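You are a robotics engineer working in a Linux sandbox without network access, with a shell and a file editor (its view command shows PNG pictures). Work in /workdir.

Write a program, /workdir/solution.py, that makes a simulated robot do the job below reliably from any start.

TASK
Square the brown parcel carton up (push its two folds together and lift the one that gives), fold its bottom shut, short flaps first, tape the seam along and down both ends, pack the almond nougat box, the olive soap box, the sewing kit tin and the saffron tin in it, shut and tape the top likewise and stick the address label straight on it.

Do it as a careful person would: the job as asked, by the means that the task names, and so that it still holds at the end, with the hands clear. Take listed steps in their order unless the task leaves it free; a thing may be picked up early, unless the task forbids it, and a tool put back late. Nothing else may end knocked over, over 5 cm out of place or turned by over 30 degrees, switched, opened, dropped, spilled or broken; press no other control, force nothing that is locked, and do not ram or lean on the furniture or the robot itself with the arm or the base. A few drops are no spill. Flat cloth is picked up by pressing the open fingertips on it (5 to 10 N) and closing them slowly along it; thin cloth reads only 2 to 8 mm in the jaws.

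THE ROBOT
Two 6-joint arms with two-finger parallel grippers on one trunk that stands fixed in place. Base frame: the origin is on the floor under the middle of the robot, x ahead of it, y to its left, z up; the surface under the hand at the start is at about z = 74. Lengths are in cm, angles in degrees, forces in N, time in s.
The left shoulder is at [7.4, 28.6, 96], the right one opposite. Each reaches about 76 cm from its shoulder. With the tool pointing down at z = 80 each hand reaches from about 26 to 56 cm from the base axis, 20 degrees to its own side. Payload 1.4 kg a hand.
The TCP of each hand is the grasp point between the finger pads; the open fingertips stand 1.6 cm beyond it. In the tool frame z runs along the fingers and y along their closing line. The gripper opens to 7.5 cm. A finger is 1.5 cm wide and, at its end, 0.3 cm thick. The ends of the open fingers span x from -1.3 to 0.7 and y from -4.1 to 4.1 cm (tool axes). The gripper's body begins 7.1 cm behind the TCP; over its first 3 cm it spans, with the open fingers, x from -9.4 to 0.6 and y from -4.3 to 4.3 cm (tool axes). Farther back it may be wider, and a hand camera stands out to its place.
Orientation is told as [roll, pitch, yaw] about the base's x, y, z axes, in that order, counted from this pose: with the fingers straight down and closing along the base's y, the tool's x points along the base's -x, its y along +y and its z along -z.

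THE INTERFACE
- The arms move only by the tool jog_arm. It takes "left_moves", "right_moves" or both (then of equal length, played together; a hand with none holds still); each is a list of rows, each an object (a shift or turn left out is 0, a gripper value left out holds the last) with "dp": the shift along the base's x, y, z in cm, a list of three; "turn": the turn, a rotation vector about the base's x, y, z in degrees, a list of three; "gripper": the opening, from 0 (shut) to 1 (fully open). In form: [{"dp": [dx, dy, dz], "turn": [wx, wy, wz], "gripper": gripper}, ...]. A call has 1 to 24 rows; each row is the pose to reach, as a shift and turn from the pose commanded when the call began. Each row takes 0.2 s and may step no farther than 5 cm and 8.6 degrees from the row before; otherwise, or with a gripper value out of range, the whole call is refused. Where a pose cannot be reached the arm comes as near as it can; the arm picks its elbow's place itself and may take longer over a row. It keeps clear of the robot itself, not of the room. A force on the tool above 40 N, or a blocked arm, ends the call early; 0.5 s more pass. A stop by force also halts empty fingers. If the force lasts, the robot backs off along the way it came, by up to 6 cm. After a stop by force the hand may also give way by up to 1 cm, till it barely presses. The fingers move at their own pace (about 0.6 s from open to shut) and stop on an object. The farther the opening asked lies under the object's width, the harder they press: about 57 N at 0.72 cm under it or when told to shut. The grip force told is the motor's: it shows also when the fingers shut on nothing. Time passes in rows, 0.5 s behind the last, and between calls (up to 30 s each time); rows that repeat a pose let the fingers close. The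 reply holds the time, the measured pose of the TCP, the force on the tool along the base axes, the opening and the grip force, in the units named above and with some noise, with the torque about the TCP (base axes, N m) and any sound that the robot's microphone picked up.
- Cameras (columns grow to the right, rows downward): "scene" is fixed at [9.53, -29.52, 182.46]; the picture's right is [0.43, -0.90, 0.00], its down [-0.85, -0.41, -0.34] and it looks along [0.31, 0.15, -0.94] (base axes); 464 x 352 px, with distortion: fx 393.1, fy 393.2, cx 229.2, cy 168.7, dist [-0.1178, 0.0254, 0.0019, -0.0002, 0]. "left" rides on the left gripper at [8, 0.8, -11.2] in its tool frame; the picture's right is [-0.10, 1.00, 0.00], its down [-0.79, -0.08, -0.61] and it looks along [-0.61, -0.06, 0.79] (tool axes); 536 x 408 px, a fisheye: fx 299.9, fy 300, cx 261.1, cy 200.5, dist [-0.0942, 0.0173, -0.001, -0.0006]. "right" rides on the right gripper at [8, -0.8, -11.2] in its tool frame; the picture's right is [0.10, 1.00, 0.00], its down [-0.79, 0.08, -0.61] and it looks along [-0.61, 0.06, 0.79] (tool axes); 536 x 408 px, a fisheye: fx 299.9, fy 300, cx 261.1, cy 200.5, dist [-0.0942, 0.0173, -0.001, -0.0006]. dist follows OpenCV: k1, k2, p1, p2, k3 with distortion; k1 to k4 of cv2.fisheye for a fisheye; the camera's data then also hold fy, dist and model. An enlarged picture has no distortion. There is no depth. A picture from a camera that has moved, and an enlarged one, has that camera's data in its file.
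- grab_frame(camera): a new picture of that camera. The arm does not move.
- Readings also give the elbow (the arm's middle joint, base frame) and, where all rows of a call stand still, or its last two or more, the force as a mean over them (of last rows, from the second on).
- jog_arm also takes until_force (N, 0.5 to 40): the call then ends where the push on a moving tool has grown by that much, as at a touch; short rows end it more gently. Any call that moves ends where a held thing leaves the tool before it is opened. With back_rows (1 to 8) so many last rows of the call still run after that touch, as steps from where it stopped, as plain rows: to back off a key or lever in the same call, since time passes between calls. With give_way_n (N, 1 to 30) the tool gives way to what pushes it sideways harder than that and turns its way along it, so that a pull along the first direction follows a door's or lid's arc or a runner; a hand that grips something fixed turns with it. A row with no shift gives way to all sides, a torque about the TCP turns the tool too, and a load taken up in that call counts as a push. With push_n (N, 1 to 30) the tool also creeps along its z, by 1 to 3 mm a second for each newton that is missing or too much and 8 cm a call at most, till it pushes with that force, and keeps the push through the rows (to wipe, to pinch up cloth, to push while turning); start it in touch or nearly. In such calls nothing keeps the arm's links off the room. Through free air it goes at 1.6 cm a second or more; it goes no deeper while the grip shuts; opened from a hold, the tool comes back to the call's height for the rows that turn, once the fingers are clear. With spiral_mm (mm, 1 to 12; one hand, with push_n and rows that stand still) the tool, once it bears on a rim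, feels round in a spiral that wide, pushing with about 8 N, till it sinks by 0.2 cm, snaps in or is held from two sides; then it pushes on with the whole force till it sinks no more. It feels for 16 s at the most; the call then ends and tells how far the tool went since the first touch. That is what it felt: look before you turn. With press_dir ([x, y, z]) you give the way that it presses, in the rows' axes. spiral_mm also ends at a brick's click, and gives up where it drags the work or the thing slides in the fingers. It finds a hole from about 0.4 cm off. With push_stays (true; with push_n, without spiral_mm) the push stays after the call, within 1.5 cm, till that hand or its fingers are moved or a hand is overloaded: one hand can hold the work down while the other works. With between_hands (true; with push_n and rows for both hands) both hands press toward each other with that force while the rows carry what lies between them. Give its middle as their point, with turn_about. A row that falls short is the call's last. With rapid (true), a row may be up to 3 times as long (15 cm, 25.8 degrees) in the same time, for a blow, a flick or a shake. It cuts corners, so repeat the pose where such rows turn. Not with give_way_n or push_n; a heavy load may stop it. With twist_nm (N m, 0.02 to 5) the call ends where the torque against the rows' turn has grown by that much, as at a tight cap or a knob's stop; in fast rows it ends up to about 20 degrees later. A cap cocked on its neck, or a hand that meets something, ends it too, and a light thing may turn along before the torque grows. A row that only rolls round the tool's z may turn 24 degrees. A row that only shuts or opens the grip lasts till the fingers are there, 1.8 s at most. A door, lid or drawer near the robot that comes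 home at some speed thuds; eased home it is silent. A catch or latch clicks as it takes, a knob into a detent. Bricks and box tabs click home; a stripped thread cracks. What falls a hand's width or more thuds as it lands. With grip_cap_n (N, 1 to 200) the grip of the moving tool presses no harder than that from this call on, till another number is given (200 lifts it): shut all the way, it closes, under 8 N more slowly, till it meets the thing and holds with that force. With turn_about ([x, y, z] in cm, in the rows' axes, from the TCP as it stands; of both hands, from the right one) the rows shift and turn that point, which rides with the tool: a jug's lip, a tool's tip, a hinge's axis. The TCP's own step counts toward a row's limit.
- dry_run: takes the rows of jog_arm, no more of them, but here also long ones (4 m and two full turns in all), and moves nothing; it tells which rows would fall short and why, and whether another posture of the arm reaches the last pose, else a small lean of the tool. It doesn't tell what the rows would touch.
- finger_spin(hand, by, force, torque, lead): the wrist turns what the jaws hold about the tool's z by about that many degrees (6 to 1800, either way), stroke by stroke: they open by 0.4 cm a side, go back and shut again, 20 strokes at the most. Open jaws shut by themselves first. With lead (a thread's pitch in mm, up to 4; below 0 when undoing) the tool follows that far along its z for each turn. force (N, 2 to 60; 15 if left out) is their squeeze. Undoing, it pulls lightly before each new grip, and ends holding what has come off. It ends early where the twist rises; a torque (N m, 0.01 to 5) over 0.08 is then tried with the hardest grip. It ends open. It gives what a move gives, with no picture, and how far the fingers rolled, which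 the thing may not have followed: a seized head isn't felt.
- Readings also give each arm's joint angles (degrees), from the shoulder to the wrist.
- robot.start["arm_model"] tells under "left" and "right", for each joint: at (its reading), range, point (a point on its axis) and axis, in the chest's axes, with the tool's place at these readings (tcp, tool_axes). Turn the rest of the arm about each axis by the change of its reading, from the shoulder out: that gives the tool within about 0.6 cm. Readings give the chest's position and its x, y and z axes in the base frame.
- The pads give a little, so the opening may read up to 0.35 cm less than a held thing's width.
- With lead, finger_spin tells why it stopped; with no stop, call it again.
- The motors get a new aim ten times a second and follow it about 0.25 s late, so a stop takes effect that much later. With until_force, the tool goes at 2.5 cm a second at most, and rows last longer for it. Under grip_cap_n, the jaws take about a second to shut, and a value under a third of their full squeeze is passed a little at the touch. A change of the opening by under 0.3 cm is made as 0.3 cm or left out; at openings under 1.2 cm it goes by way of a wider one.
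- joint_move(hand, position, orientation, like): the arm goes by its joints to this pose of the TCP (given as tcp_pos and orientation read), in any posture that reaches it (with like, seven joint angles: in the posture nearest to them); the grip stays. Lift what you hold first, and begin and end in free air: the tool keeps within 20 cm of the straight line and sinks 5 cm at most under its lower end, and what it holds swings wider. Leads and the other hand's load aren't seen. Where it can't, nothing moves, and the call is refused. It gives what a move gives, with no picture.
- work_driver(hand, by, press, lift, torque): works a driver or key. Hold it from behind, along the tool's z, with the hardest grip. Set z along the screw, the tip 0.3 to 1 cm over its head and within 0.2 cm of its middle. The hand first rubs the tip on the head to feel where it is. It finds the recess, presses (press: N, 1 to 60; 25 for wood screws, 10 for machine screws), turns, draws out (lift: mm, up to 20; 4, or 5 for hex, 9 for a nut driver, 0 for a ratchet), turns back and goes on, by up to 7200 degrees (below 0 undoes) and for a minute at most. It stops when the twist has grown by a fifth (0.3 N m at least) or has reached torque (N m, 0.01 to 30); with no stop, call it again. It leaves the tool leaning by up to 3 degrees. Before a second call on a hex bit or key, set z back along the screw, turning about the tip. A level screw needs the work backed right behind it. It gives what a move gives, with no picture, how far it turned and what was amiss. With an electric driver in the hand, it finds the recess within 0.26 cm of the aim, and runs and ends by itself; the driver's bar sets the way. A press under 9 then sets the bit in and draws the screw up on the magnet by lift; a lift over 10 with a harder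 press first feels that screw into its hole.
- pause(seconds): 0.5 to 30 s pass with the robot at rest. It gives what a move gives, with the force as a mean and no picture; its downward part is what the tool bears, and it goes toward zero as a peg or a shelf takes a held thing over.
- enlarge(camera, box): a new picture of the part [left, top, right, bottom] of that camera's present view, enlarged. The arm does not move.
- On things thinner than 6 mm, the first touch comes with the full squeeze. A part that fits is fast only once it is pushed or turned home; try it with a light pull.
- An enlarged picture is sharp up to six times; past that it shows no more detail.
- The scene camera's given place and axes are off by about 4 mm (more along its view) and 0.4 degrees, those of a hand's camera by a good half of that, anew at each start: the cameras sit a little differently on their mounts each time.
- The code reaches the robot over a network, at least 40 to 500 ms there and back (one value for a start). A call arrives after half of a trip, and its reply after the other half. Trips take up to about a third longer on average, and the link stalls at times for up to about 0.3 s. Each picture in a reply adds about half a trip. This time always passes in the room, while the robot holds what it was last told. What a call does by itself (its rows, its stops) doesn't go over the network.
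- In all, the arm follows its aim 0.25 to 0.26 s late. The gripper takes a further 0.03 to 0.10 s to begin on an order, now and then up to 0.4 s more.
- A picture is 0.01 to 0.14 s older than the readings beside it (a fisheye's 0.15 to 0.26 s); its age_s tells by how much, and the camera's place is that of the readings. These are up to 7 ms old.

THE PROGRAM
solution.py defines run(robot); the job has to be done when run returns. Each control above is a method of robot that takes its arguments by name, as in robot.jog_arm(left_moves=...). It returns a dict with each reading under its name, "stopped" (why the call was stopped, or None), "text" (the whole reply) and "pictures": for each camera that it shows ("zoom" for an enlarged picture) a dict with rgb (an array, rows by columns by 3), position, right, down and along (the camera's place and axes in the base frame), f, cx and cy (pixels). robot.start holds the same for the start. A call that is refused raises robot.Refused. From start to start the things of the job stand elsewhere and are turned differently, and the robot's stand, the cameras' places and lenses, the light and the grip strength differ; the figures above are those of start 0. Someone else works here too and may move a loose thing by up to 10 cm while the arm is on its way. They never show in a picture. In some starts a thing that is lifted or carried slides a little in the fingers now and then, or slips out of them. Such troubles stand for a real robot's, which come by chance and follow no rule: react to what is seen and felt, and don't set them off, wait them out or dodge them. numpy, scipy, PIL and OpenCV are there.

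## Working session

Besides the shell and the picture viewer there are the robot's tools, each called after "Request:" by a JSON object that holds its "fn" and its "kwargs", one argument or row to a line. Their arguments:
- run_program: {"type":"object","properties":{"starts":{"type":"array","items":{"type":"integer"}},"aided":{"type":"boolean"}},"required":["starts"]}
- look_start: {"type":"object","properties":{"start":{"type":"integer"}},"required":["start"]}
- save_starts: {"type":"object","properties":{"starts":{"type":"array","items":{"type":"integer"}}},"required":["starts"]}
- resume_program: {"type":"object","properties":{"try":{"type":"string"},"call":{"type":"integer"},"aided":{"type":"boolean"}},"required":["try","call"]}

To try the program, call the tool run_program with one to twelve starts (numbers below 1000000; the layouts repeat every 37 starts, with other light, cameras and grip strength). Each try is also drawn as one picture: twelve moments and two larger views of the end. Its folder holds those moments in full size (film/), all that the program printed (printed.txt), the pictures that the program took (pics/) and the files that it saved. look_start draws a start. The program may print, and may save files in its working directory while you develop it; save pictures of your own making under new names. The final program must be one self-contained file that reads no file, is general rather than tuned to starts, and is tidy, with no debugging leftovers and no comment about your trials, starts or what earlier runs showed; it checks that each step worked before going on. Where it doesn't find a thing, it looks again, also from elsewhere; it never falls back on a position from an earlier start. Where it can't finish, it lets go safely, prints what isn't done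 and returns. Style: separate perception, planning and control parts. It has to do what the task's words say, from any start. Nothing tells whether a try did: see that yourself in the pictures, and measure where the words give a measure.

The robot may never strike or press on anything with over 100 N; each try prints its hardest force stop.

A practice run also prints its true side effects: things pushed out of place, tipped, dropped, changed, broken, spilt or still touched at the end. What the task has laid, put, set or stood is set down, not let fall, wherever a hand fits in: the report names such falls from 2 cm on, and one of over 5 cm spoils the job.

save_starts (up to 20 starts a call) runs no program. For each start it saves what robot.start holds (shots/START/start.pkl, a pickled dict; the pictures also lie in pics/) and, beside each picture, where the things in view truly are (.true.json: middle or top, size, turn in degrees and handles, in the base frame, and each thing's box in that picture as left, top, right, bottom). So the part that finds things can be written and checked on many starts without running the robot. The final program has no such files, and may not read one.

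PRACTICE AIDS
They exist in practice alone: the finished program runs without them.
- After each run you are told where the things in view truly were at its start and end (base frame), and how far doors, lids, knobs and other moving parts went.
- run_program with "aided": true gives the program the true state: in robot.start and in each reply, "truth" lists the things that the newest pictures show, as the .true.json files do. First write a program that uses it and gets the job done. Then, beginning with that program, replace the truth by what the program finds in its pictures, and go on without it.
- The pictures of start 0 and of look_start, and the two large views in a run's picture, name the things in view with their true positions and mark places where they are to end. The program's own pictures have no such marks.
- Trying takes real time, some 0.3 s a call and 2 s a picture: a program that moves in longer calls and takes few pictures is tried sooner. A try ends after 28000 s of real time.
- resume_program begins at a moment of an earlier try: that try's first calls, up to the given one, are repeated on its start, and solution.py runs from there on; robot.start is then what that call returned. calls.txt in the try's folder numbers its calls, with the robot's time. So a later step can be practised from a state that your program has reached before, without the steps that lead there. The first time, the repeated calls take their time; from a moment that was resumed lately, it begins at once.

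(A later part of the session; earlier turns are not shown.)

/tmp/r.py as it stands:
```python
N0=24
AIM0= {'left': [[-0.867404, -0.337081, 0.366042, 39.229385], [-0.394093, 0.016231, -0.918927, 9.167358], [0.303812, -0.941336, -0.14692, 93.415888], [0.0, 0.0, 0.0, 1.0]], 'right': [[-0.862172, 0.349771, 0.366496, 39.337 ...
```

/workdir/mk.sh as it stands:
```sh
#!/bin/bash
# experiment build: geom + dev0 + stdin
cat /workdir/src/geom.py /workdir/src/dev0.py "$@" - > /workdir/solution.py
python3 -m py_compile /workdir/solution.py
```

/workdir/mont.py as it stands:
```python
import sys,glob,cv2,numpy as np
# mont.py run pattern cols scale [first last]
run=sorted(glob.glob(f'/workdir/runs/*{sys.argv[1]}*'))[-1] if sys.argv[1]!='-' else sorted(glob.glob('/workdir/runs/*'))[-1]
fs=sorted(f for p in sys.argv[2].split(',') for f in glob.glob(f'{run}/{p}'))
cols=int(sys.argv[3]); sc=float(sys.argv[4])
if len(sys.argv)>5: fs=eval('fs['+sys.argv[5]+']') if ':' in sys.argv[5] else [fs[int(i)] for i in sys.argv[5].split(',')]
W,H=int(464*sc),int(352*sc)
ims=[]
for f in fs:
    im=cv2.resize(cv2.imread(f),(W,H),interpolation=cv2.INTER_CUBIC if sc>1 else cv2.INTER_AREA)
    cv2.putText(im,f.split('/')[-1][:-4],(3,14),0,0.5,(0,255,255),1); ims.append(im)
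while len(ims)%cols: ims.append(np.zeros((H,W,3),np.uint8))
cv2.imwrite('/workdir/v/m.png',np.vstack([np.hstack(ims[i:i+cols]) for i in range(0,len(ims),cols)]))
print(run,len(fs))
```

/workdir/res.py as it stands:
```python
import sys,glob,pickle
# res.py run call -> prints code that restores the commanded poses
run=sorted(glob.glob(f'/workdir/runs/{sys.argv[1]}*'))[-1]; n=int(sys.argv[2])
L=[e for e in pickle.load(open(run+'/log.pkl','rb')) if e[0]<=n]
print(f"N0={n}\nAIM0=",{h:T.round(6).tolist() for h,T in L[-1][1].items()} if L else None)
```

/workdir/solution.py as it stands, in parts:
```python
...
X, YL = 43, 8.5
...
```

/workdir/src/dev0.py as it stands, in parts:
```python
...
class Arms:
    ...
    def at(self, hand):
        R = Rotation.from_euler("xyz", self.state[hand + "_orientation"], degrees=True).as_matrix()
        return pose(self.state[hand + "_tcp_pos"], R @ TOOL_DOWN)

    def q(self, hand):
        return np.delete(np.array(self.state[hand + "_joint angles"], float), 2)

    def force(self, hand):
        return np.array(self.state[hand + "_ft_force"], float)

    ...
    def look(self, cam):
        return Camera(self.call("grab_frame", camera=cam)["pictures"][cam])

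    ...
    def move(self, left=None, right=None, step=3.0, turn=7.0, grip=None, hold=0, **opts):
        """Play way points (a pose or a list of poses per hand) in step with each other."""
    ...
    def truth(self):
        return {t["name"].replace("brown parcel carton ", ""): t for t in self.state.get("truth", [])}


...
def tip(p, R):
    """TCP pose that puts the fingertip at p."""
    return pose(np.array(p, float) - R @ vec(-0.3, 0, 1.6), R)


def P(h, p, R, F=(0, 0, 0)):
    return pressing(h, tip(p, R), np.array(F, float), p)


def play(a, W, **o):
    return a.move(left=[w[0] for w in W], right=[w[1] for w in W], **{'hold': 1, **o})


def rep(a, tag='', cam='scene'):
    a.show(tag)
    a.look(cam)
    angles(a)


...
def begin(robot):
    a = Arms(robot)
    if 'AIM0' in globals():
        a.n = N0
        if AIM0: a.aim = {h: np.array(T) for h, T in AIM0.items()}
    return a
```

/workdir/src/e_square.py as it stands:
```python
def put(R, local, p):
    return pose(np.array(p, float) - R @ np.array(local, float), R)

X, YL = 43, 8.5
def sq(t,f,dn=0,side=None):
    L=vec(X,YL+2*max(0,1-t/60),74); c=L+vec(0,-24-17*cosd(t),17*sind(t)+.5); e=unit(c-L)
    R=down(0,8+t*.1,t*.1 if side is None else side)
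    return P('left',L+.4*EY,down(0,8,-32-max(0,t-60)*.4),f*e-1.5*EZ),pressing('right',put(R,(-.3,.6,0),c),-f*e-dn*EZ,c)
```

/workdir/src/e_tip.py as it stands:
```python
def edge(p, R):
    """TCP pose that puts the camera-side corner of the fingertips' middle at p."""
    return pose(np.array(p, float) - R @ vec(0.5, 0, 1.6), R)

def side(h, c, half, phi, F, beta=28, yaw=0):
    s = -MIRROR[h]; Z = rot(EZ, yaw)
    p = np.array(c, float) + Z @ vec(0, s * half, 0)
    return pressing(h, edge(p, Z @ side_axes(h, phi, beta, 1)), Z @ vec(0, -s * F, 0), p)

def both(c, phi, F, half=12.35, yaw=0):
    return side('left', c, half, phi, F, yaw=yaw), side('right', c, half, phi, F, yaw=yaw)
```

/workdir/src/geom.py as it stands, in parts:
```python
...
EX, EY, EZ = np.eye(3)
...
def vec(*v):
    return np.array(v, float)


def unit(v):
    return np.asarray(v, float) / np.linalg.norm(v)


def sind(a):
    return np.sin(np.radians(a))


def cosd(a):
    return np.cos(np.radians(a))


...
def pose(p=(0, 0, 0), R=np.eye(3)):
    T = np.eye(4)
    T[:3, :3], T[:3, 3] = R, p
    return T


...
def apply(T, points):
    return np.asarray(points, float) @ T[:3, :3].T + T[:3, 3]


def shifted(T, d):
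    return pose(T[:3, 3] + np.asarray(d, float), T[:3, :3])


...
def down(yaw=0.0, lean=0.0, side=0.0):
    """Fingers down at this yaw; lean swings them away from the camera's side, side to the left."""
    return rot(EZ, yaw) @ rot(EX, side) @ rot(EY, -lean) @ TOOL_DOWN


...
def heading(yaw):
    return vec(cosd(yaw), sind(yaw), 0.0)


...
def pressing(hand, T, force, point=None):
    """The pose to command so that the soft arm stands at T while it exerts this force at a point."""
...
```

Request:
{"fn": "resume_program", "kwargs": {
  "try": "runs/021_start7",
  "call": 24,
  "aided": true
}}

```text
start 7: the program ran to its end; ended at 61 s after 28 calls; force stops 0; side effects: parcel back bottom is still touched; picture: runs/024_start7/film.png
truly, at the start (base frame, cm): brown parcel carton middle [46.0, 4.5, 74.2], turned -90.0 degrees; almond nougat box middle [60.4, -43.7, 75.3], turned -1.0 degrees; brown parcel carton inside top [41.5, 4.5, 82.8], turned -90.0 degrees; olive soap box middle [39.0, -31.2, 75.7], turned -88.0 degrees; sewing kit tin middle [51.2, -30.5, 75.2], turned -71.0 degrees; saffron tin middle [36.4, -46.7, 75.2], turned -98.0 degrees; address label middle [50.5, 42.5, 81.5], turned -90.0 degrees; drawer front panel middle [38.3, -70.0, 77.6], turned -90.0 degrees; softener insert middle [42.5, -53.6, 75.9], turned -87.0 degrees; label feeder middle [53.1, 42.5, 77.7], turned -90.0 degrees; liquid detergent gate middle [55.0, -54.0, 76.8], turned -85.0 degrees; red tape gun middle [49.4, 26.5, 76.9], turned 0.0 degrees; soap drawer body middle [54.6, -70.0, 76.4], turned -90.0 degrees; bleach insert middle [41.5, -85.9, 75.9], turned -94.0 degrees; brown parcel carton left bottom flap middle [37.0, 8.0, 74.9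], turned to 0.0 degrees (shut 90.0, open 0.0); brown parcel carton left wall middle [46.0, 8.0, 74.9], turned to 2.0 degrees (shut 90.0, open 0.0)
truly, at the end (base frame, cm): brown parcel carton middle [40.7, 1.5, 76.2], turned -29.0 degrees; almond nougat box middle [60.4, -43.7, 75.3], turned -1.0 degrees; olive soap box middle [39.0, -31.2, 75.7], turned -88.0 degrees; sewing kit tin middle [51.2, -30.5, 75.2], turned -71.0 degrees; saffron tin middle [36.4, -46.7, 75.2], turned -98.0 degrees; address label middle [50.5, 42.5, 81.5], turned -90.0 degrees; brown parcel carton back bottom flap middle [46.6, -9.5, 91.6], turned to -2.4 degrees (shut 90.0, open 0.0); brown parcel carton left wall middle [35.2, 5.9, 83.1], turned to 52.2 degrees (shut 90.0, open 0.0); brown parcel carton left top flap middle [39.4, 13.7, 81.6], turned to -1.0 degrees (shut 90.0, open 0.0); brown parcel carton back wall middle [51.0, -1.4, 89.8], turned to 127.8 degrees (shut 90.0, open 0.0); brown parcel carton right bottom flap middle [52.2, -13.6, 84.4], turned to 0.8 degrees (shut 90.0, open 0.0); brown parcel carton back top flap middle [55.5, 6.7, 88.1], turned to 0.1 degrees (shut 90.0, open 0.0); brown parcel carton left bottom flap middle [31.0, -1.9, 84.6], turned to 0.0 degrees (shut 90.0, open 0.0); brown parcel carton front bottom flap middle [36.3, -6.6, 77.8], turned to 0.1 degrees (shut 90.0, open 0.0); brown parcel carton right wall middle [56.5, -5.8, 82.9], turned to 52.2 degrees (shut 90.0, open 0.0); red tape gun middle [49.3, 26.5, 76.9], turned 0.0 degrees
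truly, parts that move: brown parcel carton left bottom flap turns from 90 (shut) to 0 (open) degrees: 0 at the start, 0 to 0 on the way, 0 at the end; brown parcel carton left wall turns from 90 (shut) to 0 (open) degrees: 2 at the start, 2 to 86.7 on the way, 52.2 at the end; brown parcel carton right wall turns from 90 (shut) to 0 (open) degrees: 85.9 at the start, 41.9 to 86.7 on the way, 52.2 at the end; brown parcel carton right bottom flap turns from 90 (shut) to 0 (open) degrees: -0 at the start, -0 to 1.8 on the way, 0.8 at the end; brown parcel carton left top flap turns from 90 (shut) to 0 (open) degrees: -0 at the start, -1 to -0 on the way, -1 at the end; brown parcel carton right top flap turns from 90 (shut) to 0 (open) degrees: -0.1 at the start, -0.1 to 0.6 on the way, 0.6 at the end; brown parcel carton back wall turns from 90 (shut) to 0 (open) degrees: 94.1 at the start, 93.3 to 138.1 on the way, 127.8 at the end; brown parcel carton back bottom flap turns from 90 (shut) to 0 (open) degrees: -0 at the start, -3 to -0 on the way, -2.4 at the end
wait [ 0.  9. -2.] [ 1. -8. -2.] [(85.9, [-1.0, -0.06, 0.02], [41.7, 9.4, 90.9])] [[43.2, -14.9, 91.1]]
wait [ 0. 10. -2.] [ 1. -8. -1.] [(85.9, [-1.0, -0.06, 0.02], [41.6, 9.4, 90.9])] [[43.2, -14.9, 91.1]]
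25 [-0. 14. -3.] [  1. -13.  -2.] [(85.9, [-0.99, -0.07, 0.11], [41.1, 9.4, 90.8])] [[42.8, -14.9, 90.9]]
30 [ 0. 14. -3.] [  0. -14.   0.] [(86.1, [-0.98, -0.06, 0.2], [41.0, 9.4, 90.8])] [[42.6, -14.9, 90.9]]
35 [-1. 14. -2.] [  0. -13.  -2.] [(86.7, [-0.96, -0.06, 0.28], [41.0, 9.3, 90.9])] [[42.4, -15.0, 90.7]]
40 [-3. -1.  0.] [ 0. -0. -2.] [(42.5, [-0.76, -0.38, 0.53], [39.0, 8.2, 87.6])] [[53.2, -10.1, 94.8]]
45 [-2. -0.  0.] [-0. -0. -1.] [(41.9, [-0.75, -0.37, 0.55], [38.8, 8.4, 87.7])] [[52.8, -10.3, 94.1]]
50 [ 0. -0. -0.] [-1.  0. -0.] [(42.0, [-0.75, -0.36, 0.55], [38.7, 8.5, 87.7])] [[52.5, -10.4, 94.0]]
60 [-5. -0.  0.] [-2.  0. -1.] [(48.0, [-0.54, -0.77, 0.34], [35.0, 5.6, 84.6])] [[54.8, -8.5, 84.4]]
70 [-2. -0. -0.] [ 3. -2. -0.] [(50.5, [-0.51, -0.81, 0.29], [35.1, 5.6, 84.4])] [[55.6, -7.5, 84.1]]
80 [-1. -1.  1.] [-3.  0. -1.] [(51.0, [-0.5, -0.82, 0.27], [35.1, 5.6, 84.1])] [[55.8, -7.1, 83.9]]
90 [-2. -0.  0.] [-2.  0. -0.] [(51.5, [-0.49, -0.84, 0.24], [35.2, 5.6, 83.8])] [[56.2, -6.6, 83.5]]
100 [-2. -1. -0.] [ 3. -1. -2.] [(52.0, [-0.48, -0.86, 0.2], [35.2, 5.8, 83.3])] [[56.5, -6.0, 83.1]]
110 [-2. -2.  0.] [-2.  0. -0.] [(52.2, [-0.47, -0.86, 0.17], [35.2, 5.9, 83.1])] [[56.5, -5.8, 82.9]]
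```

```bash
cd /workdir && python3 res.py 024 33 > /tmp/r.py; cat runs/024_start7/calls.txt | sed -n 25,36p; ./mk.sh src/e_tip.py src/e_square.py /tmp/r.py <<'EOF'
def run(robot):
    a=begin(robot)
    c2=vec(41,-3.2,93)
    def st(tag):
        a.look('left'); a.look('right'); T=a.truth(); print(tag,np.round(a.force('left')),np.round(a.force('right')),a.q('left'),a.q('right'),[(T[k]['now'],T[k]['axis'],T[k]['centre']) for k in ('right wall',) if k in T])
    st(35)
    for p in (36,37,38,39,40,42):
        play(a,[both(c2,p,16)],hold=1); st(p)
EOF
```

```text
25 42.8 s pause
26 42.9 s grab_frame
27 46.5 s pause
28 46.6 s grab_frame
29 47.6 s jog_arm
30 47.7 s grab_frame
31 48.7 s jog_arm
32 48.8 s grab_frame
33 49.8 s jog_arm
34 49.8 s grab_frame
35 50.8 s jog_arm
36 50.9 s grab_frame
```

Request:
{"fn": "resume_program", "kwargs": {
  "try": "runs/024_start7",
  "call": 33,
  "aided": true
}}

```text
start 7: the program ran to its end; ended at 57 s after 20 calls; force stops 0; side effects: parcel right is still touched; parcel left is still touched; picture: runs/025_start7/film.png
truly, at the start (base frame, cm): brown parcel carton middle [46.0, 4.5, 74.2], turned -90.0 degrees; almond nougat box middle [60.4, -43.7, 75.3], turned -1.0 degrees; brown parcel carton inside top [41.5, 4.5, 82.8], turned -90.0 degrees; olive soap box middle [39.0, -31.2, 75.7], turned -88.0 degrees; sewing kit tin middle [51.2, -30.5, 75.2], turned -71.0 degrees; saffron tin middle [36.4, -46.7, 75.2], turned -98.0 degrees; address label middle [50.5, 42.5, 81.5], turned -90.0 degrees; drawer front panel middle [38.3, -70.0, 77.6], turned -90.0 degrees; softener insert middle [42.5, -53.6, 75.9], turned -87.0 degrees; label feeder middle [53.1, 42.5, 77.7], turned -90.0 degrees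; liquid detergent gate middle [55.0, -54.0, 76.8], turned -85.0 degrees; red tape gun middle [49.4, 26.5, 76.9], turned 0.0 degrees; soap drawer body middle [54.6, -70.0, 76.4], turned -90.0 degrees; bleach insert middle [41.5, -85.9, 75.9], turned -94.0 degrees; brown parcel carton left bottom flap middle [37.0, 8.0, 74.9], turned to 0.0 degrees (shut 90.0, open 0.0); brown parcel carton left wall middle [46.0, 8.0, 74.9], turned to 2.0 degrees (shut 90.0, open 0.0)
truly, at the end (base frame, cm): brown parcel carton middle [40.5, 0.6, 79.7], turned -75.0 degrees; almond nougat box middle [60.4, -43.7, 75.3], turned -1.0 degrees; brown parcel carton inside top [35.1, 3.4, 87.4], turned -75.0 degrees; olive soap box middle [39.0, -31.2, 75.7], turned -88.0 degrees; sewing kit tin middle [51.2, -30.5, 75.2], turned -71.0 degrees; saffron tin middle [36.4, -46.7, 75.2], turned -98.0 degrees; address label middle [50.5, 42.5, 81.5], turned -90.0 degrees; brown parcel carton right bottom flap middle [35.1, -13.9, 93.7], turned to 0.2 degrees (shut 90.0, open 0.0); brown parcel carton right wall middle [43.8, -11.6, 93.7], turned to 49.1 degrees (shut 90.0, open 0.0); brown parcel carton left wall middle [38.1, 9.3, 82.6], turned to 49.1 degrees (shut 90.0, open 0.0); brown parcel carton back bottom flap middle [32.4, -5.4, 96.6], turned to -0.0 degrees (shut 90.0, open 0.0); brown parcel carton back wall middle [41.5, -2.9, 96.6], turned to 130.9 degrees (shut 90.0, open 0.0); brown parcel carton left top flap middle [46.8, 11.6, 82.6], turned to 0.0 degrees (shut 90.0, open 0.0); brown parcel carton left bottom flap middle [29.4, 6.9, 82.6], turned to -0.0 degrees (shut 90.0, open 0.0); brown parcel carton right top flap middle [52.5, -9.2, 93.7], turned to -0.0 degrees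 (shut 90.0, open 0.0); brown parcel carton back top flap middle [50.5, -0.5, 96.6], turned to 0.1 degrees (shut 90.0, open 0.0)
truly, parts that move: brown parcel carton left bottom flap turns from 90 (shut) to 0 (open) degrees: 0 at the start, 0 to 0 on the way, -0 at the end; brown parcel carton left wall turns from 90 (shut) to 0 (open) degrees: 2 at the start, 2 to 86.7 on the way, 49.1 at the end; brown parcel carton right wall turns from 90 (shut) to 0 (open) degrees: 85.9 at the start, 48.8 to 86.7 on the way, 49.1 at the end; brown parcel carton right bottom flap turns from 90 (shut) to 0 (open) degrees: -0 at the start, -0 to 0.2 on the way, 0.2 at the end; brown parcel carton left top flap turns from 90 (shut) to 0 (open) degrees: -0 at the start, -0 to -0 on the way, 0 at the end; brown parcel carton right top flap turns from 90 (shut) to 0 (open) degrees: -0.1 at the start, -0.1 to -0 on the way, -0 at the end; brown parcel carton back wall turns from 90 (shut) to 0 (open) degrees: 94.1 at the start, 93.3 to 131.2 on the way, 130.9 at the end; brown parcel carton back bottom flap turns from 90 (shut) to 0 (open) degrees: -0 at the start, -0 to -0 on the way, -0 at the end
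35 [-0. 14. -3.] [  1. -12.  -2.] [  4.4  22.5 140.1 -40.5  30.9  95.6] [ -6.9  20.8 136.2 -21.4  22.4  81. ] [(86.7, [-0.96, -0.06, 0.28], [42.4, -15.0, 90.7])]
36 [-2.  1. -2.] [ 1. -0. -1.] [  7.8  22.1 139.3 -37.7  28.8  94.1] [ -3.6  20.8 135.5 -18.9  20.2  79.1] [(50.6, [-0.96, -0.27, 0.0], [44.1, -11.7, 94.0])]
37 [-0.  1.  0.] [ 2. -1.  0.] [  7.9  21.8 139.2 -38.4  28.4  94.8] [ -3.6  20.7 135.5 -18.   19.7  79.2] [(49.1, [-0.97, -0.26, 0.0], [43.9, -11.6, 93.8])]
38 [-0.  1. -2.] [-1. -1. -0.] [  8.   21.4 138.8 -36.4  28.2  94.7] [ -3.6  20.4 135.5 -16.4  19.7  79.2] [(48.8, [-0.97, -0.26, 0.0], [43.8, -11.6, 93.8])]
39 [-0.  0. -2.] [-1. -0. -2.] [  8.   21.2 138.7 -35.6  28.1  95.2] [ -3.6  20.4 134.8 -14.2  19.7  78.7] [(49.1, [-0.97, -0.26, 0.0], [43.9, -11.6, 93.8])]
40 [-0.  1. -1.] [ 0. -0. -1.] [  8.1  20.9 138.5 -34.8  28.1  95.4] [ -3.6  20.4 134.2 -12.2  19.7  78.3] [(49.1, [-0.96, -0.26, 0.0], [43.9, -11.6, 93.8])]
42 [-1.  0. -0.] [-0. -1. -0.] [  8.2  20.7 137.7 -31.6  28.1  95.5] [ -3.5  20.4 133.   -8.6  19.7  77.7] [(49.1, [-0.96, -0.26, 0.0], [43.8, -11.6, 93.7])]
```

```bash
cd /workdir && ls runs/025_start7/pics | grep png | tr '\n' ' '; python3 mont.py - 'pics/*left.png,pics/*right.png' 4 0.8 :8
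```

```text
046_left.png 047_right.png 049_left.png 050_right.png 052_left.png 053_right.png 055_left.png 056_right.png 059_left.png 060_right.png 062_left.png 063_right.png 065_left.png 066_right.png /workdir/runs/025_start7 8
```

View /workdir/v/m.png

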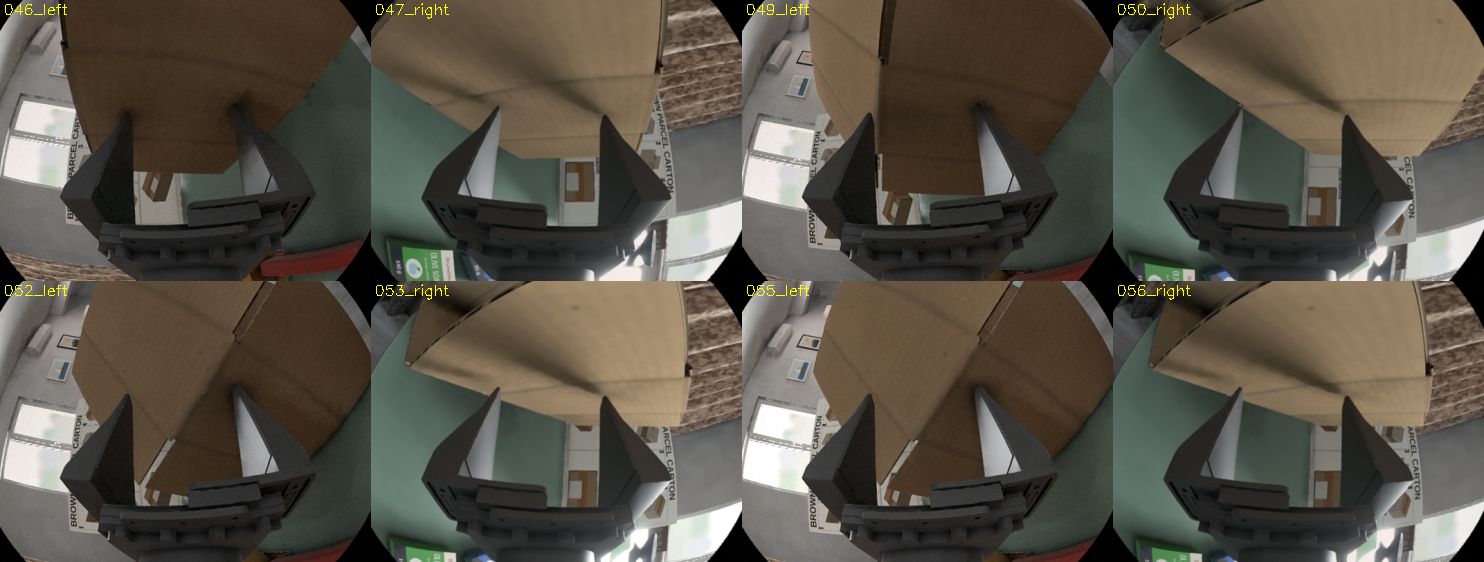

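```bash
cd /workdir && python3 res.py 021 24 > /tmp/r.py; ./mk.sh src/e_tip.py src/e_square.py /tmp/r.py <<'EOF'
def run(robot):
    a=begin(robot)
    c2=vec(41,-3.2,93)
    def st(tag):
        a.look('scene'); T=a.truth(); print(tag,np.round(a.force('left')),np.round(a.force('right')),[(T[k]['now'],T[k]['axis'],T[k]['centre']) for k in ('left wall',) if k in T],[T[k]['centre'] for k in ('right wall',) if k in T])
        return a.force('left')[1]>5
    for i,(d,p) in enumerate([((0,0,-3),20),((0,0,0),20),((0,-4,0),20),((0,0,0),20),((0,0,0),10),((0,0,0),20),((0,0,0),30),((0,0,0),20),((0,0,0),30),((0,0,0),35),((0,0,0),40),((0,0,0),50)]):
        play(a,[both(c2+d,p,16)],hold=1,step=1.5)
        if not st((d,p)): break
EOF
```

```text
(no output)
```

Request:
{"fn": "resume_program", "kwargs": {
  "try": "runs/021_start7",
  "call": 24,
  "aided": true
}}

```text
start 7: the program ran to its end; ended at 53 s after 20 calls; force stops 0; side effects: parcel right is still touched; parcel left is still touched; parcel right bottom is still touched; picture: runs/026_start7/film.png
truly, at the start (base frame, cm): brown parcel carton middle [46.0, 4.5, 74.2], turned -90.0 degrees; almond nougat box middle [60.4, -43.7, 75.3], turned -1.0 degrees; brown parcel carton inside top [41.5, 4.5, 82.8], turned -90.0 degrees; olive soap box middle [39.0, -31.2, 75.7], turned -88.0 degrees; sewing kit tin middle [51.2, -30.5, 75.2], turned -71.0 degrees; saffron tin middle [36.4, -46.7, 75.2], turned -98.0 degrees; address label middle [50.5, 42.5, 81.5], turned -90.0 degrees; drawer front panel middle [38.3, -70.0, 77.6], turned -90.0 degrees; softener insert middle [42.5, -53.6, 75.9], turned -87.0 degrees; label feeder middle [53.1, 42.5, 77.7], turned -90.0 degrees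; liquid detergent gate middle [55.0, -54.0, 76.8], turned -85.0 degrees; red tape gun middle [49.4, 26.5, 76.9], turned 0.0 degrees; soap drawer body middle [54.6, -70.0, 76.4], turned -90.0 degrees; bleach insert middle [41.5, -85.9, 75.9], turned -94.0 degrees; brown parcel carton left bottom flap middle [37.0, 8.0, 74.9], turned to 0.0 degrees (shut 90.0, open 0.0); brown parcel carton left wall middle [46.0, 8.0, 74.9], turned to 2.0 degrees (shut 90.0, open 0.0)
truly, at the end (base frame, cm): brown parcel carton middle [40.9, -0.5, 80.5], turned -73.0 degrees; almond nougat box middle [60.4, -43.7, 75.3], turned -1.0 degrees; brown parcel carton inside top [35.9, 2.6, 88.3], turned -73.0 degrees; olive soap box middle [39.0, -31.2, 75.7], turned -88.0 degrees; sewing kit tin middle [51.2, -30.5, 75.2], turned -71.0 degrees; saffron tin middle [36.4, -46.7, 75.2], turned -98.0 degrees; address label middle [50.5, 42.5, 81.5], turned -90.0 degrees; brown parcel carton right bottom flap middle [36.2, -14.1, 95.6], turned to 0.1 degrees (shut 90.0, open 0.0); brown parcel carton right wall middle [44.8, -11.7, 95.1], turned to 50.8 degrees (shut 90.0, open 0.0); brown parcel carton left wall middle [38.6, 8.5, 83.1], turned to 50.8 degrees (shut 90.0, open 0.0); brown parcel carton back bottom flap middle [33.4, -5.2, 98.1], turned to -0.0 degrees (shut 90.0, open 0.0); brown parcel carton back wall middle [42.5, -2.7, 97.6], turned to 129.2 degrees (shut 90.0, open 0.0); brown parcel carton left bottom flap middle [29.9, 6.1, 83.6], turned to -0.0 degrees (shut 90.0, open 0.0); brown parcel carton left top flap middle [47.2, 10.9, 82.6], turned to -0.5 degrees (shut 90.0, open 0.0); brown parcel carton right top flap middle [53.5, -9.3, 94.5], turned to -0.0 degrees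 (shut 90.0, open 0.0); brown parcel carton back top flap middle [51.5, -0.2, 97.1], turned to 0.2 degrees (shut 90.0, open 0.0)
truly, parts that move: brown parcel carton left bottom flap turns from 90 (shut) to 0 (open) degrees: 0 at the start, 0 to 0 on the way, -0 at the end; brown parcel carton left wall turns from 90 (shut) to 0 (open) degrees: 2 at the start, 2 to 86 on the way, 50.8 at the end; brown parcel carton right wall turns from 90 (shut) to 0 (open) degrees: 85.9 at the start, 50.8 to 86 on the way, 50.8 at the end; brown parcel carton right bottom flap turns from 90 (shut) to 0 (open) degrees: -0 at the start, -0 to 0.1 on the way, 0.1 at the end; brown parcel carton left top flap turns from 90 (shut) to 0 (open) degrees: -0 at the start, -0.5 to -0 on the way, -0.5 at the end; brown parcel carton right top flap turns from 90 (shut) to 0 (open) degrees: -0.1 at the start, -0.1 to -0 on the way, -0 at the end; brown parcel carton back wall turns from 90 (shut) to 0 (open) degrees: 94.1 at the start, 94 to 129.2 on the way, 129.2 at the end; brown parcel carton back bottom flap turns from 90 (shut) to 0 (open) degrees: -0 at the start, -0 to -0 on the way, -0 at the end
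((0, 0, -3), 20) [-0. 16.  0.] [  1. -14.  -0.] [(85.9, [-1.0, -0.06, 0.02], [41.5, 9.4, 88.2])] [[43.0, -14.9, 88.6]]
((0, 0, 0), 20) [ 0. 15. -4.] [  1. -12.  -1.] [(85.9, [-1.0, -0.07, 0.02], [41.4, 9.4, 90.8])] [[43.0, -14.9, 91.1]]
((0, -4, 0), 20) [-2. 16.  1.] [  2. -13.  -1.] [(86.0, [-0.99, -0.1, 0.02], [40.9, 5.3, 91.0])] [[43.3, -19.0, 90.8]]
((0, 0, 0), 20) [ 0. 13. -1.] [  1. -15.   0.] [(85.1, [-0.99, -0.1, 0.01], [41.0, 8.9, 91.0])] [[43.5, -15.4, 91.2]]
((0, 0, 0), 10) [-0. 14.  0.] [  1. -14.   1.] [(85.4, [-0.98, -0.11, -0.17], [41.2, 8.9, 91.3])] [[43.9, -15.4, 91.8]]
((0, 0, 0), 20) [-2. 14. -3.] [  3. -14.  -4.] [(84.1, [-0.99, -0.12, 0.01], [40.6, 8.9, 90.7])] [[43.5, -15.3, 91.1]]
((0, 0, 0), 30) [-2. 15. -2.] [  1. -14.  -2.] [(84.3, [-0.98, -0.12, 0.19], [40.3, 8.9, 90.8])] [[43.2, -15.3, 90.7]]
((0, 0, 0), 20) [-1. 15. -1.] [  0. -15.  -0.] [(85.2, [-0.99, -0.12, 0.01], [40.8, 8.9, 91.3])] [[43.8, -15.3, 91.3]]
((0, 0, 0), 30) [-2. 14. -2.] [  1. -14.  -4.] [(84.7, [-0.98, -0.12, 0.18], [40.4, 8.9, 90.9])] [[43.3, -15.3, 90.6]]
((0, 0, 0), 35) [ 0. -0. -3.] [ 2. -1. -1.] [(51.1, [-0.96, -0.27, 0.11], [38.4, 8.2, 83.8])] [[45.3, -11.6, 96.1]]
```

```bash
cd /workdir && python3 res.py 021 24 > /tmp/r.py; ./mk.sh src/e_tip.py src/e_square.py /tmp/r.py <<'EOF'
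def run(robot):
    a=begin(robot)
    c2=vec(41,-3.2,93)
    def st(tag):
        a.look('scene'); T=a.truth(); print(tag,np.round(a.force('left')),np.round(a.force('right')),[(T[k]['now'],T[k]['axis'],T[k]['centre']) for k in ('left wall',) if k in T],[T[k]['centre'] for k in ('right wall',) if k in T])
        return a.force('left')[1]>3
    for i,(d,p,f) in enumerate([((-5,0,4),20,10),((0,0,0),20,10),((0,0,0),0,10),((2,0,0),20,10),((2,0,0),20,7),((2,0,0),20,5),((3,0,0),30,10),((3,0,0),35,10),((3,0,0),40,10),((3,0,0),50,10)]):
        play(a,[both(c2+d,p,f)],hold=1,step=1.5)
        if not st((d,p,f)): break
EOF
```

```text
(no output)
```

Request:
{"fn": "resume_program", "kwargs": {
  "try": "runs/021_start7",
  "call": 24,
  "aided": true
}}

```text
start 7: the program ran to its end; ended at 51 s after 18 calls; force stops 0; side effects: parcel left is still touched; parcel right bottom is still touched; picture: runs/027_start7/film.png
truly, at the start (base frame, cm): brown parcel carton middle [46.0, 4.5, 74.2], turned -90.0 degrees; almond nougat box middle [60.4, -43.7, 75.3], turned -1.0 degrees; brown parcel carton inside top [41.5, 4.5, 82.8], turned -90.0 degrees; olive soap box middle [39.0, -31.2, 75.7], turned -88.0 degrees; sewing kit tin middle [51.2, -30.5, 75.2], turned -71.0 degrees; saffron tin middle [36.4, -46.7, 75.2], turned -98.0 degrees; address label middle [50.5, 42.5, 81.5], turned -90.0 degrees; drawer front panel middle [38.3, -70.0, 77.6], turned -90.0 degrees; softener insert middle [42.5, -53.6, 75.9], turned -87.0 degrees; label feeder middle [53.1, 42.5, 77.7], turned -90.0 degrees; liquid detergent gate middle [55.0, -54.0, 76.8], turned -85.0 degrees; red tape gun middle [49.4, 26.5, 76.9], turned 0.0 degrees; soap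 drawer body middle [54.6, -70.0, 76.4], turned -90.0 degrees; bleach insert middle [41.5, -85.9, 75.9], turned -94.0 degrees; brown parcel carton left bottom flap middle [37.0, 8.0, 74.9], turned to 0.0 degrees (shut 90.0, open 0.0); brown parcel carton left wall middle [46.0, 8.0, 74.9], turned to 2.0 degrees (shut 90.0, open 0.0)
truly, at the end (base frame, cm): brown parcel carton middle [45.0, -0.4, 82.1], turned -66.0 degrees; almond nougat box middle [60.4, -43.7, 75.3], turned -1.0 degrees; brown parcel carton inside top [41.9, 2.3, 90.9], turned -66.0 degrees; olive soap box middle [39.0, -31.2, 75.7], turned -88.0 degrees; sewing kit tin middle [51.2, -30.5, 75.2], turned -71.0 degrees; saffron tin middle [36.4, -46.7, 75.2], turned -98.0 degrees; address label middle [50.5, 42.5, 81.5], turned -90.0 degrees; brown parcel carton right bottom flap middle [44.0, -14.0, 97.2], turned to 0.0 degrees (shut 90.0, open 0.0); brown parcel carton left wall middle [43.0, 9.1, 85.7], turned to 55.4 degrees (shut 90.0, open 0.0); brown parcel carton left bottom flap middle [34.8, 6.5, 88.1], turned to -0.0 degrees (shut 90.0, open 0.0); brown parcel carton right wall middle [52.2, -11.4, 94.9], turned to 55.4 degrees (shut 90.0, open 0.0); brown parcel carton left top flap middle [51.3, 11.8, 83.3], turned to -0.0 degrees (shut 90.0, open 0.0); brown parcel carton back bottom flap middle [41.6, -4.7, 101.0], turned to -0.0 degrees (shut 90.0, open 0.0); brown parcel carton back wall middle [50.2, -1.9, 98.5], turned to 124.6 degrees (shut 90.0, open 0.0); brown parcel carton front bottom flap middle [36.4, -3.1, 84.6], turned to 0.4 degrees (shut 90.0, open 0.0); brown parcel carton front top flap middle [53.7, 2.4, 79.7], turned to 1.4 degrees (shut 90.0, open 0.0)
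truly, parts that move: brown parcel carton left bottom flap turns from 90 (shut) to 0 (open) degrees: 0 at the start, 0 to 0 on the way, -0 at the end; brown parcel carton left wall turns from 90 (shut) to 0 (open) degrees: 2 at the start, 2 to 85.9 on the way, 55.4 at the end; brown parcel carton right wall turns from 90 (shut) to 0 (open) degrees: 85.9 at the start, 55.4 to 85.9 on the way, 55.4 at the end; brown parcel carton right bottom flap turns from 90 (shut) to 0 (open) degrees: -0 at the start, -0 to -0 on the way, 0 at the end; brown parcel carton left top flap turns from 90 (shut) to 0 (open) degrees: -0 at the start, -0 to -0 on the way, -0 at the end; brown parcel carton right top flap turns from 90 (shut) to 0 (open) degrees: -0.1 at the start, -0.1 to -0.1 on the way, -0.1 at the end; brown parcel carton back wall turns from 90 (shut) to 0 (open) degrees: 94.1 at the start, 94.1 to 124.6 on the way, 124.6 at the end; brown parcel carton back bottom flap turns from 90 (shut) to 0 (open) degrees: -0 at the start, -0 to -0 on the way, -0 at the end
((-5, 0, 4), 20, 10) [ 1. 11. -2.] [ 3. -9. -2.] [(85.4, [-1.0, -0.08, 0.01], [36.7, 9.4, 94.9])] [[38.6, -14.9, 95.3]]
((0, 0, 0), 20, 10) [-2. 10. -1.] [-0. -9.  1.] [(85.1, [-1.0, -0.08, 0.01], [41.2, 9.1, 91.0])] [[43.2, -15.2, 91.4]]
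  !! out of reach left -1.7 [  7.  36. 144. -90.  30.  90.]
  !! out of reach right -1.5 [ -5.  36. 144. -89.  18.  90.]
((0, 0, 0), 0, 10) [ 2. 11. -4.] [  1. -11.   3.] [(84.0, [-0.95, -0.1, -0.31], [41.9, 9.1, 91.0])] [[44.0, -15.2, 92.4]]
((2, 0, 0), 20, 10) [-0.  8. -2.] [  1. -10.  -0.] [(84.2, [-1.0, -0.08, 0.03], [43.1, 9.0, 90.4])] [[45.2, -15.2, 91.1]]
((2, 0, 0), 20, 7) [-1.  6.  1.] [ 2. -8. -1.] [(84.6, [-1.0, -0.08, 0.02], [43.3, 9.1, 90.6])] [[45.2, -15.2, 91.1]]
((2, 0, 0), 20, 5) [-1.  5. -2.] [ 2. -6. -0.] [(84.8, [-1.0, -0.07, 0.02], [43.4, 9.1, 90.7])] [[45.2, -15.2, 91.2]]
((3, 0, 0), 30, 10) [ 1. 10. -5.] [-1. -9. -2.] [(84.8, [-0.98, -0.07, 0.19], [43.9, 9.0, 90.6])] [[45.8, -15.3, 90.7]]
((3, 0, 0), 35, 10) [-0. 10. -3.] [ 1. -9. -2.] [(84.9, [-0.96, -0.08, 0.28], [43.8, 9.0, 90.7])] [[45.7, -15.3, 90.5]]
((3, 0, 0), 40, 10) [ 0.  1. -2.] [ 1. -1. -0.] [(55.4, [-0.92, -0.29, 0.26], [43.0, 9.1, 85.7])] [[52.2, -11.4, 94.9]]
```

```bash
cd /workdir
cat > /tmp/lay.py <<'EOF'
import json,glob,numpy as np
for s in range(37):
    T={}
    for f in glob.glob(f'/workdir/shots/{s}/pics/*.true.json'):
        for t in json.load(open(f))['things']: T[t['name']]=t
    c=T['brown parcel carton']; yaw=c['yaw']+90
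    L=np.array(c['centre'][:2])+12*np.array([-np.sin(np.radians(yaw)),np.cos(np.radians(yaw))])
    g=T.get('red tape gun',{}).get('centre',[np.nan]*2); l=T['address label']['centre']
    G=[T[k]['centre'][:2] for k in ('almond nougat box','olive soap box','sewing kit tin','saffron tin')]
    print(s,f'L {L[0]:.0f},{L[1]:.0f} y{yaw:.0f} gun {g[0]:.0f},{g[1]:.0f} lab {l[0]:.0f},{l[1]:.0f} |',' '.join(f'{x:.0f},{y:.0f}' for x,y in G))
EOF
python3 /tmp/lay.py
```

```text
Traceback (most recent call last):
  File "/tmp/lay.py", line 6, in <module>
    c=T['brown parcel carton']; yaw=c['yaw']+90
      ~^^^^^^^^^^^^^^^^^^^^^^^
KeyError: 'brown parcel carton'
```

```bash
cd /workdir && cat > /tmp/lay.py <<'EOF'
import json,glob,numpy as np
for s in range(37):
    T={}
    for f in glob.glob(f'/workdir/shots/{s}/pics/*.true.json'):
        for t in json.load(open(f))['things']: T[t['name']]=t
    if 'brown parcel carton' in T:
        c=T['brown parcel carton']; yaw=c['yaw']+90; P=np.array(c['centre'][:2])
    else:
        c=T['brown parcel carton inside']; yaw=c['yaw']+90; P=np.array(c['top'][:2])+4.5*np.array([np.cos(np.radians(yaw)),np.sin(np.radians(yaw))])
    L=P+12*np.array([-np.sin(np.radians(yaw)),np.cos(np.radians(yaw))])
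    g=T.get('red tape gun',{}).get('centre',[np.nan]*2); l=T.get('address label',{}).get('centre',[np.nan]*2)
    G=[T[k]['centre'][:2] for k in ('almond nougat box','olive soap box','sewing kit tin','saffron tin') if k in T]
    print(s,f'L {L[0]:.0f},{L[1]:.0f} y{yaw:.0f} gun {g[0]:.0f},{g[1]:.0f} lab {l[0]:.0f},{l[1]:.0f} |',' '.join(f'{x:.0f},{y:.0f}' for x,y in G))
EOF
python3 /tmp/lay.py
```

```text
0 L 33,15 y15 gun nan,nan lab 47,42 | 30,-40 44,-32 55,-32 59,-43
1 L 38,11 y3 gun 47,22 lab 58,37 | 44,-51 39,-35 59,-41 58,-27
2 L 41,26 y0 gun 44,36 lab 46,52 | 35,-33 27,-21 47,-31 58,-33
3 L 41,21 y24 gun nan,nan lab 58,49 | 51,-40 47,-28 59,-26 70,-40
4 L 38,5 y-16 gun 40,15 lab 50,32 | 47,-53 35,-49 25,-43 54,-36
5 L 47,19 y-5 gun 51,30 lab 51,46 | 46,-35 33,-28 64,-33 64,-13
6 L 48,11 y11 gun 48,22 lab 37,37 | 35,-40 58,-48 51,-37 30,-30
7 L 46,16 y0 gun 49,26 lab 50,42 | 60,-44 39,-31 51,-30 36,-47
8 L 48,9 y-8 gun 55,18 lab 56,33 | 46,-52 50,-40 69,-39 66,-28
9 L 43,10 y4 gun 48,20 lab 47,39 | 34,-50 53,-49 41,-36 62,-42
10 L 50,22 y0 gun 42,32 lab 42,49 | 34,-35 30,-22 45,-25 56,-37
11 L 45,6 y-6 gun 47,16 lab 47,32 | 38,-53 36,-40 60,-44 57,-53
12 L 43,11 y7 gun 45,21 lab 39,36 | 33,-49 35,-37 63,-33 46,-44
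13 L 39,22 y5 gun 41,31 lab 42,48 | 30,-38 37,-25 54,-27 42,-37
14 L 39,27 y-4 gun nan,nan lab 44,52 | 31,-30 28,-19 44,-23 55,-34
15 L 32,12 y23 gun 43,22 lab 56,37 | 32,-47 36,-34 54,-36 47,-48
16 L 47,17 y-19 gun 46,31 lab 46,49 | 38,-38 29,-24 58,-12 57,-32
17 L 45,7 y11 gun 60,19 lab 62,38 | 46,-45 61,-38 69,-50 70,-26
18 L 36,22 y0 gun 39,32 lab 40,48 | 30,-35 35,-27 54,-27 44,-38
19 L 38,21 y-2 gun 40,31 lab 51,47 | 27,-38 32,-24 56,-34 44,-34
20 L 38,22 y1 gun nan,nan lab 54,47 | 34,-38 33,-24 48,-28 54,-39
21 L 35,17 y5 gun 52,26 lab 42,43 | 48,-33 34,-30 70,-31 62,-45
22 L 36,12 y8 gun 36,22 lab 33,36 | 22,-51 35,-35 56,-34 42,-46
23 L 51,19 y0 gun 52,27 lab 40,43 | 51,-31 38,-41 35,-22 63,-40
24 L 32,21 y2 gun 46,31 lab 50,46 | 36,-38 26,-26 50,-22 50,-38
25 L 32,12 y4 gun 43,26 lab 40,42 | 54,-30 36,-37 56,-43 27,-35
26 L 52,11 y-18 gun 41,22 lab 39,38 | 34,-48 34,-36 56,-38 46,-42
27 L 41,12 y0 gun 44,22 lab 46,38 | 57,-49 29,-37 57,-34 43,-42
28 L 45,15 y3 gun nan,nan lab 57,42 | 49,-41 38,-30 56,-32 65,-41
29 L 36,7 y13 gun 46,16 lab 37,32 | 31,-47 50,-51 55,-38 45,-39
30 L 51,16 y0 gun 54,26 lab 56,42 | 42,-43 44,-31 69,-36 60,-40
31 L 57,4 y-14 gun 52,16 lab 41,34 | 38,-52 42,-41 53,-41 64,-48
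32 L 42,17 y-3 gun 45,26 lab 48,41 | 36,-39 32,-30 48,-36 58,-48
33 L 36,22 y0 gun 39,32 lab 40,48 | 30,-35 44,-38 41,-26 54,-36
34 L 34,19 y-1 gun 38,27 lab 35,42 | 33,-43 34,-35 50,-30 54,-43
35 L 54,23 y-19 gun nan,nan lab 53,54 | 50,-33 43,-21 64,-19 62,-28
36 L 29,4 y27 gun 46,16 lab 37,33 | 28,-41 40,-52 58,-36 57,-58
```

```bash
cd /workdir && cat > src/e_square.py <<'EOF'
def put(R, local, p):
    return pose(np.array(p, float) - R @ np.array(local, float), R)

def gap(a):
    return np.linalg.norm(apply(a.at('left'),(0,0,1.6))-apply(a.at('right'),(0,0,1.6)))

def square(a, L0, yaw0, X, YL):
    u0=heading(yaw0-90)
    R0=down(yaw0,8,0)
    hi=lambda h: pose(np.r_[a.at(h)[:2,3],max(94,a.at(h)[2,3])],a.at(h)[:3,:3])
    a.move(left=[hi('left'),tip(L0-1.5*u0+16*EZ,R0),tip(L0-1.5*u0+6*EZ,R0)],right=[hi('right'),tip(L0+42*u0+16*EZ,R0),tip(L0+42*u0+6*EZ,R0)],grip={'left':0,'right':0},hold=1,step=4)
    a.move(left=tip(L0-1.5*u0-.5*EZ,R0),right=tip(L0+42*u0-.5*EZ,R0),hold=1,step=1.5)
    H=7
    def flat(s,f,h,lean):
        yaw=yaw0*(1-s); L=L0+s*(vec(X,YL+1,74)-L0); e=unit(heading(yaw-90)*41+h*EZ)
        return P('left',L-.4*e,down(yaw,8,-lean),f*e-2*EZ),P('right',L+41.5*e,down(yaw,8,0),-f*e)
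    play(a,[flat(0,0,0,0),flat(0,8,0,0),flat(0,8,H,0)]+[flat(s,8,H,22*s*s) for s in (.25,.5,.75,1)],step=1.5); rep(a,'carried')
    g0=gap(a)
    for f in (14,17,20,23,26,29,32,35):
        play(a,[flat(1,f,H,22)],step=1.5,hold=1); print(f,round(gap(a)-g0,2),end='; ')
        if gap(a)<g0-.8: break
    rep(a,'pushed')
    def sq(t,f,dn=0,side=None):
        L=vec(X,YL+max(0,1-t/60),74); c=L+vec(0,-24-17*cosd(t),17*sind(t)+.5); e=unit(c-L)
        R=down(0,8+t*.1,t*.1 if side is None else side)
        return P('left',L+.4*EY,down(0,8,-22-max(0,t-30)*.4),f*e-1.5*EZ),pressing('right',put(R,(-.3,.6,0),c),-f*e-dn*EZ,c)
    play(a,[sq(t,f) for t,f in ((27,15),(33,10),(40,6),(50,4))]+[sq(t,3) for t in range(55,116,5)],step=2); rep(a,'115')
    play(a,[sq(t,1,side=-(110-t)*1.25) for t in range(110,81,-4)]+[sq(82,1,4,-35)],hold=2); rep(a,'82')
    c=vec(X,YL-11.9,84)
    a.move(left=[shifted(a.aim['left'],(0,3,1)),shifted(a.aim['left'],(0,3,7)),side('left',c+EZ,15.5,20,0),side('left',c,12.35,20,0)],grip={'left':7.5},hold=1,step=2)
    a.move(right=[sq(88,1,0,-35)[1],sq(90,1,0,10)[1],side('right',c+3*EZ,12.35,20,1)],hold=1,step=1)
    a.move(right=[side('right',c,12.35,20,1)],grip={'right':7.5},hold=3,step=1)
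    play(a,[both(c,20,10)],step=1,hold=2); rep(a,'squeezed')
    return c

def start_truth(a):
    T=a.truth()
    c=T['inside']; yaw=c['yaw']+90
    L=np.r_[c['top'][:2],74]+4.5*heading(yaw)+12*heading(yaw+90)
    return L,yaw,T['red tape gun']['centre'][1]
EOF
./mk.sh src/e_tip.py src/e_square.py <<'EOF'
def run(robot):
    a=begin(robot)
    L,yaw,gy=start_truth(a)
    c=square(a,L,yaw,42,min(gy-16,12))
    c2=vec(41,c[1],93)
    def st(tag):
        a.look('scene'); T=a.truth(); print(tag,np.round(a.force('left')),[(T[k]['now'],T[k]['axis']) for k in ('left wall','right wall') if k in T][:1])
        return a.force('left')[1]>3
    for p in (20,35,50,65,80,95,110):
        play(a,[both(c2,p,10)],hold=1,step=1.5)
        if not st(p): return
    play(a,[both(vec(43,c[1],87.5),110,10)],step=1,hold=2); rep(a,'down')
EOF
```

```text
(no output)
```

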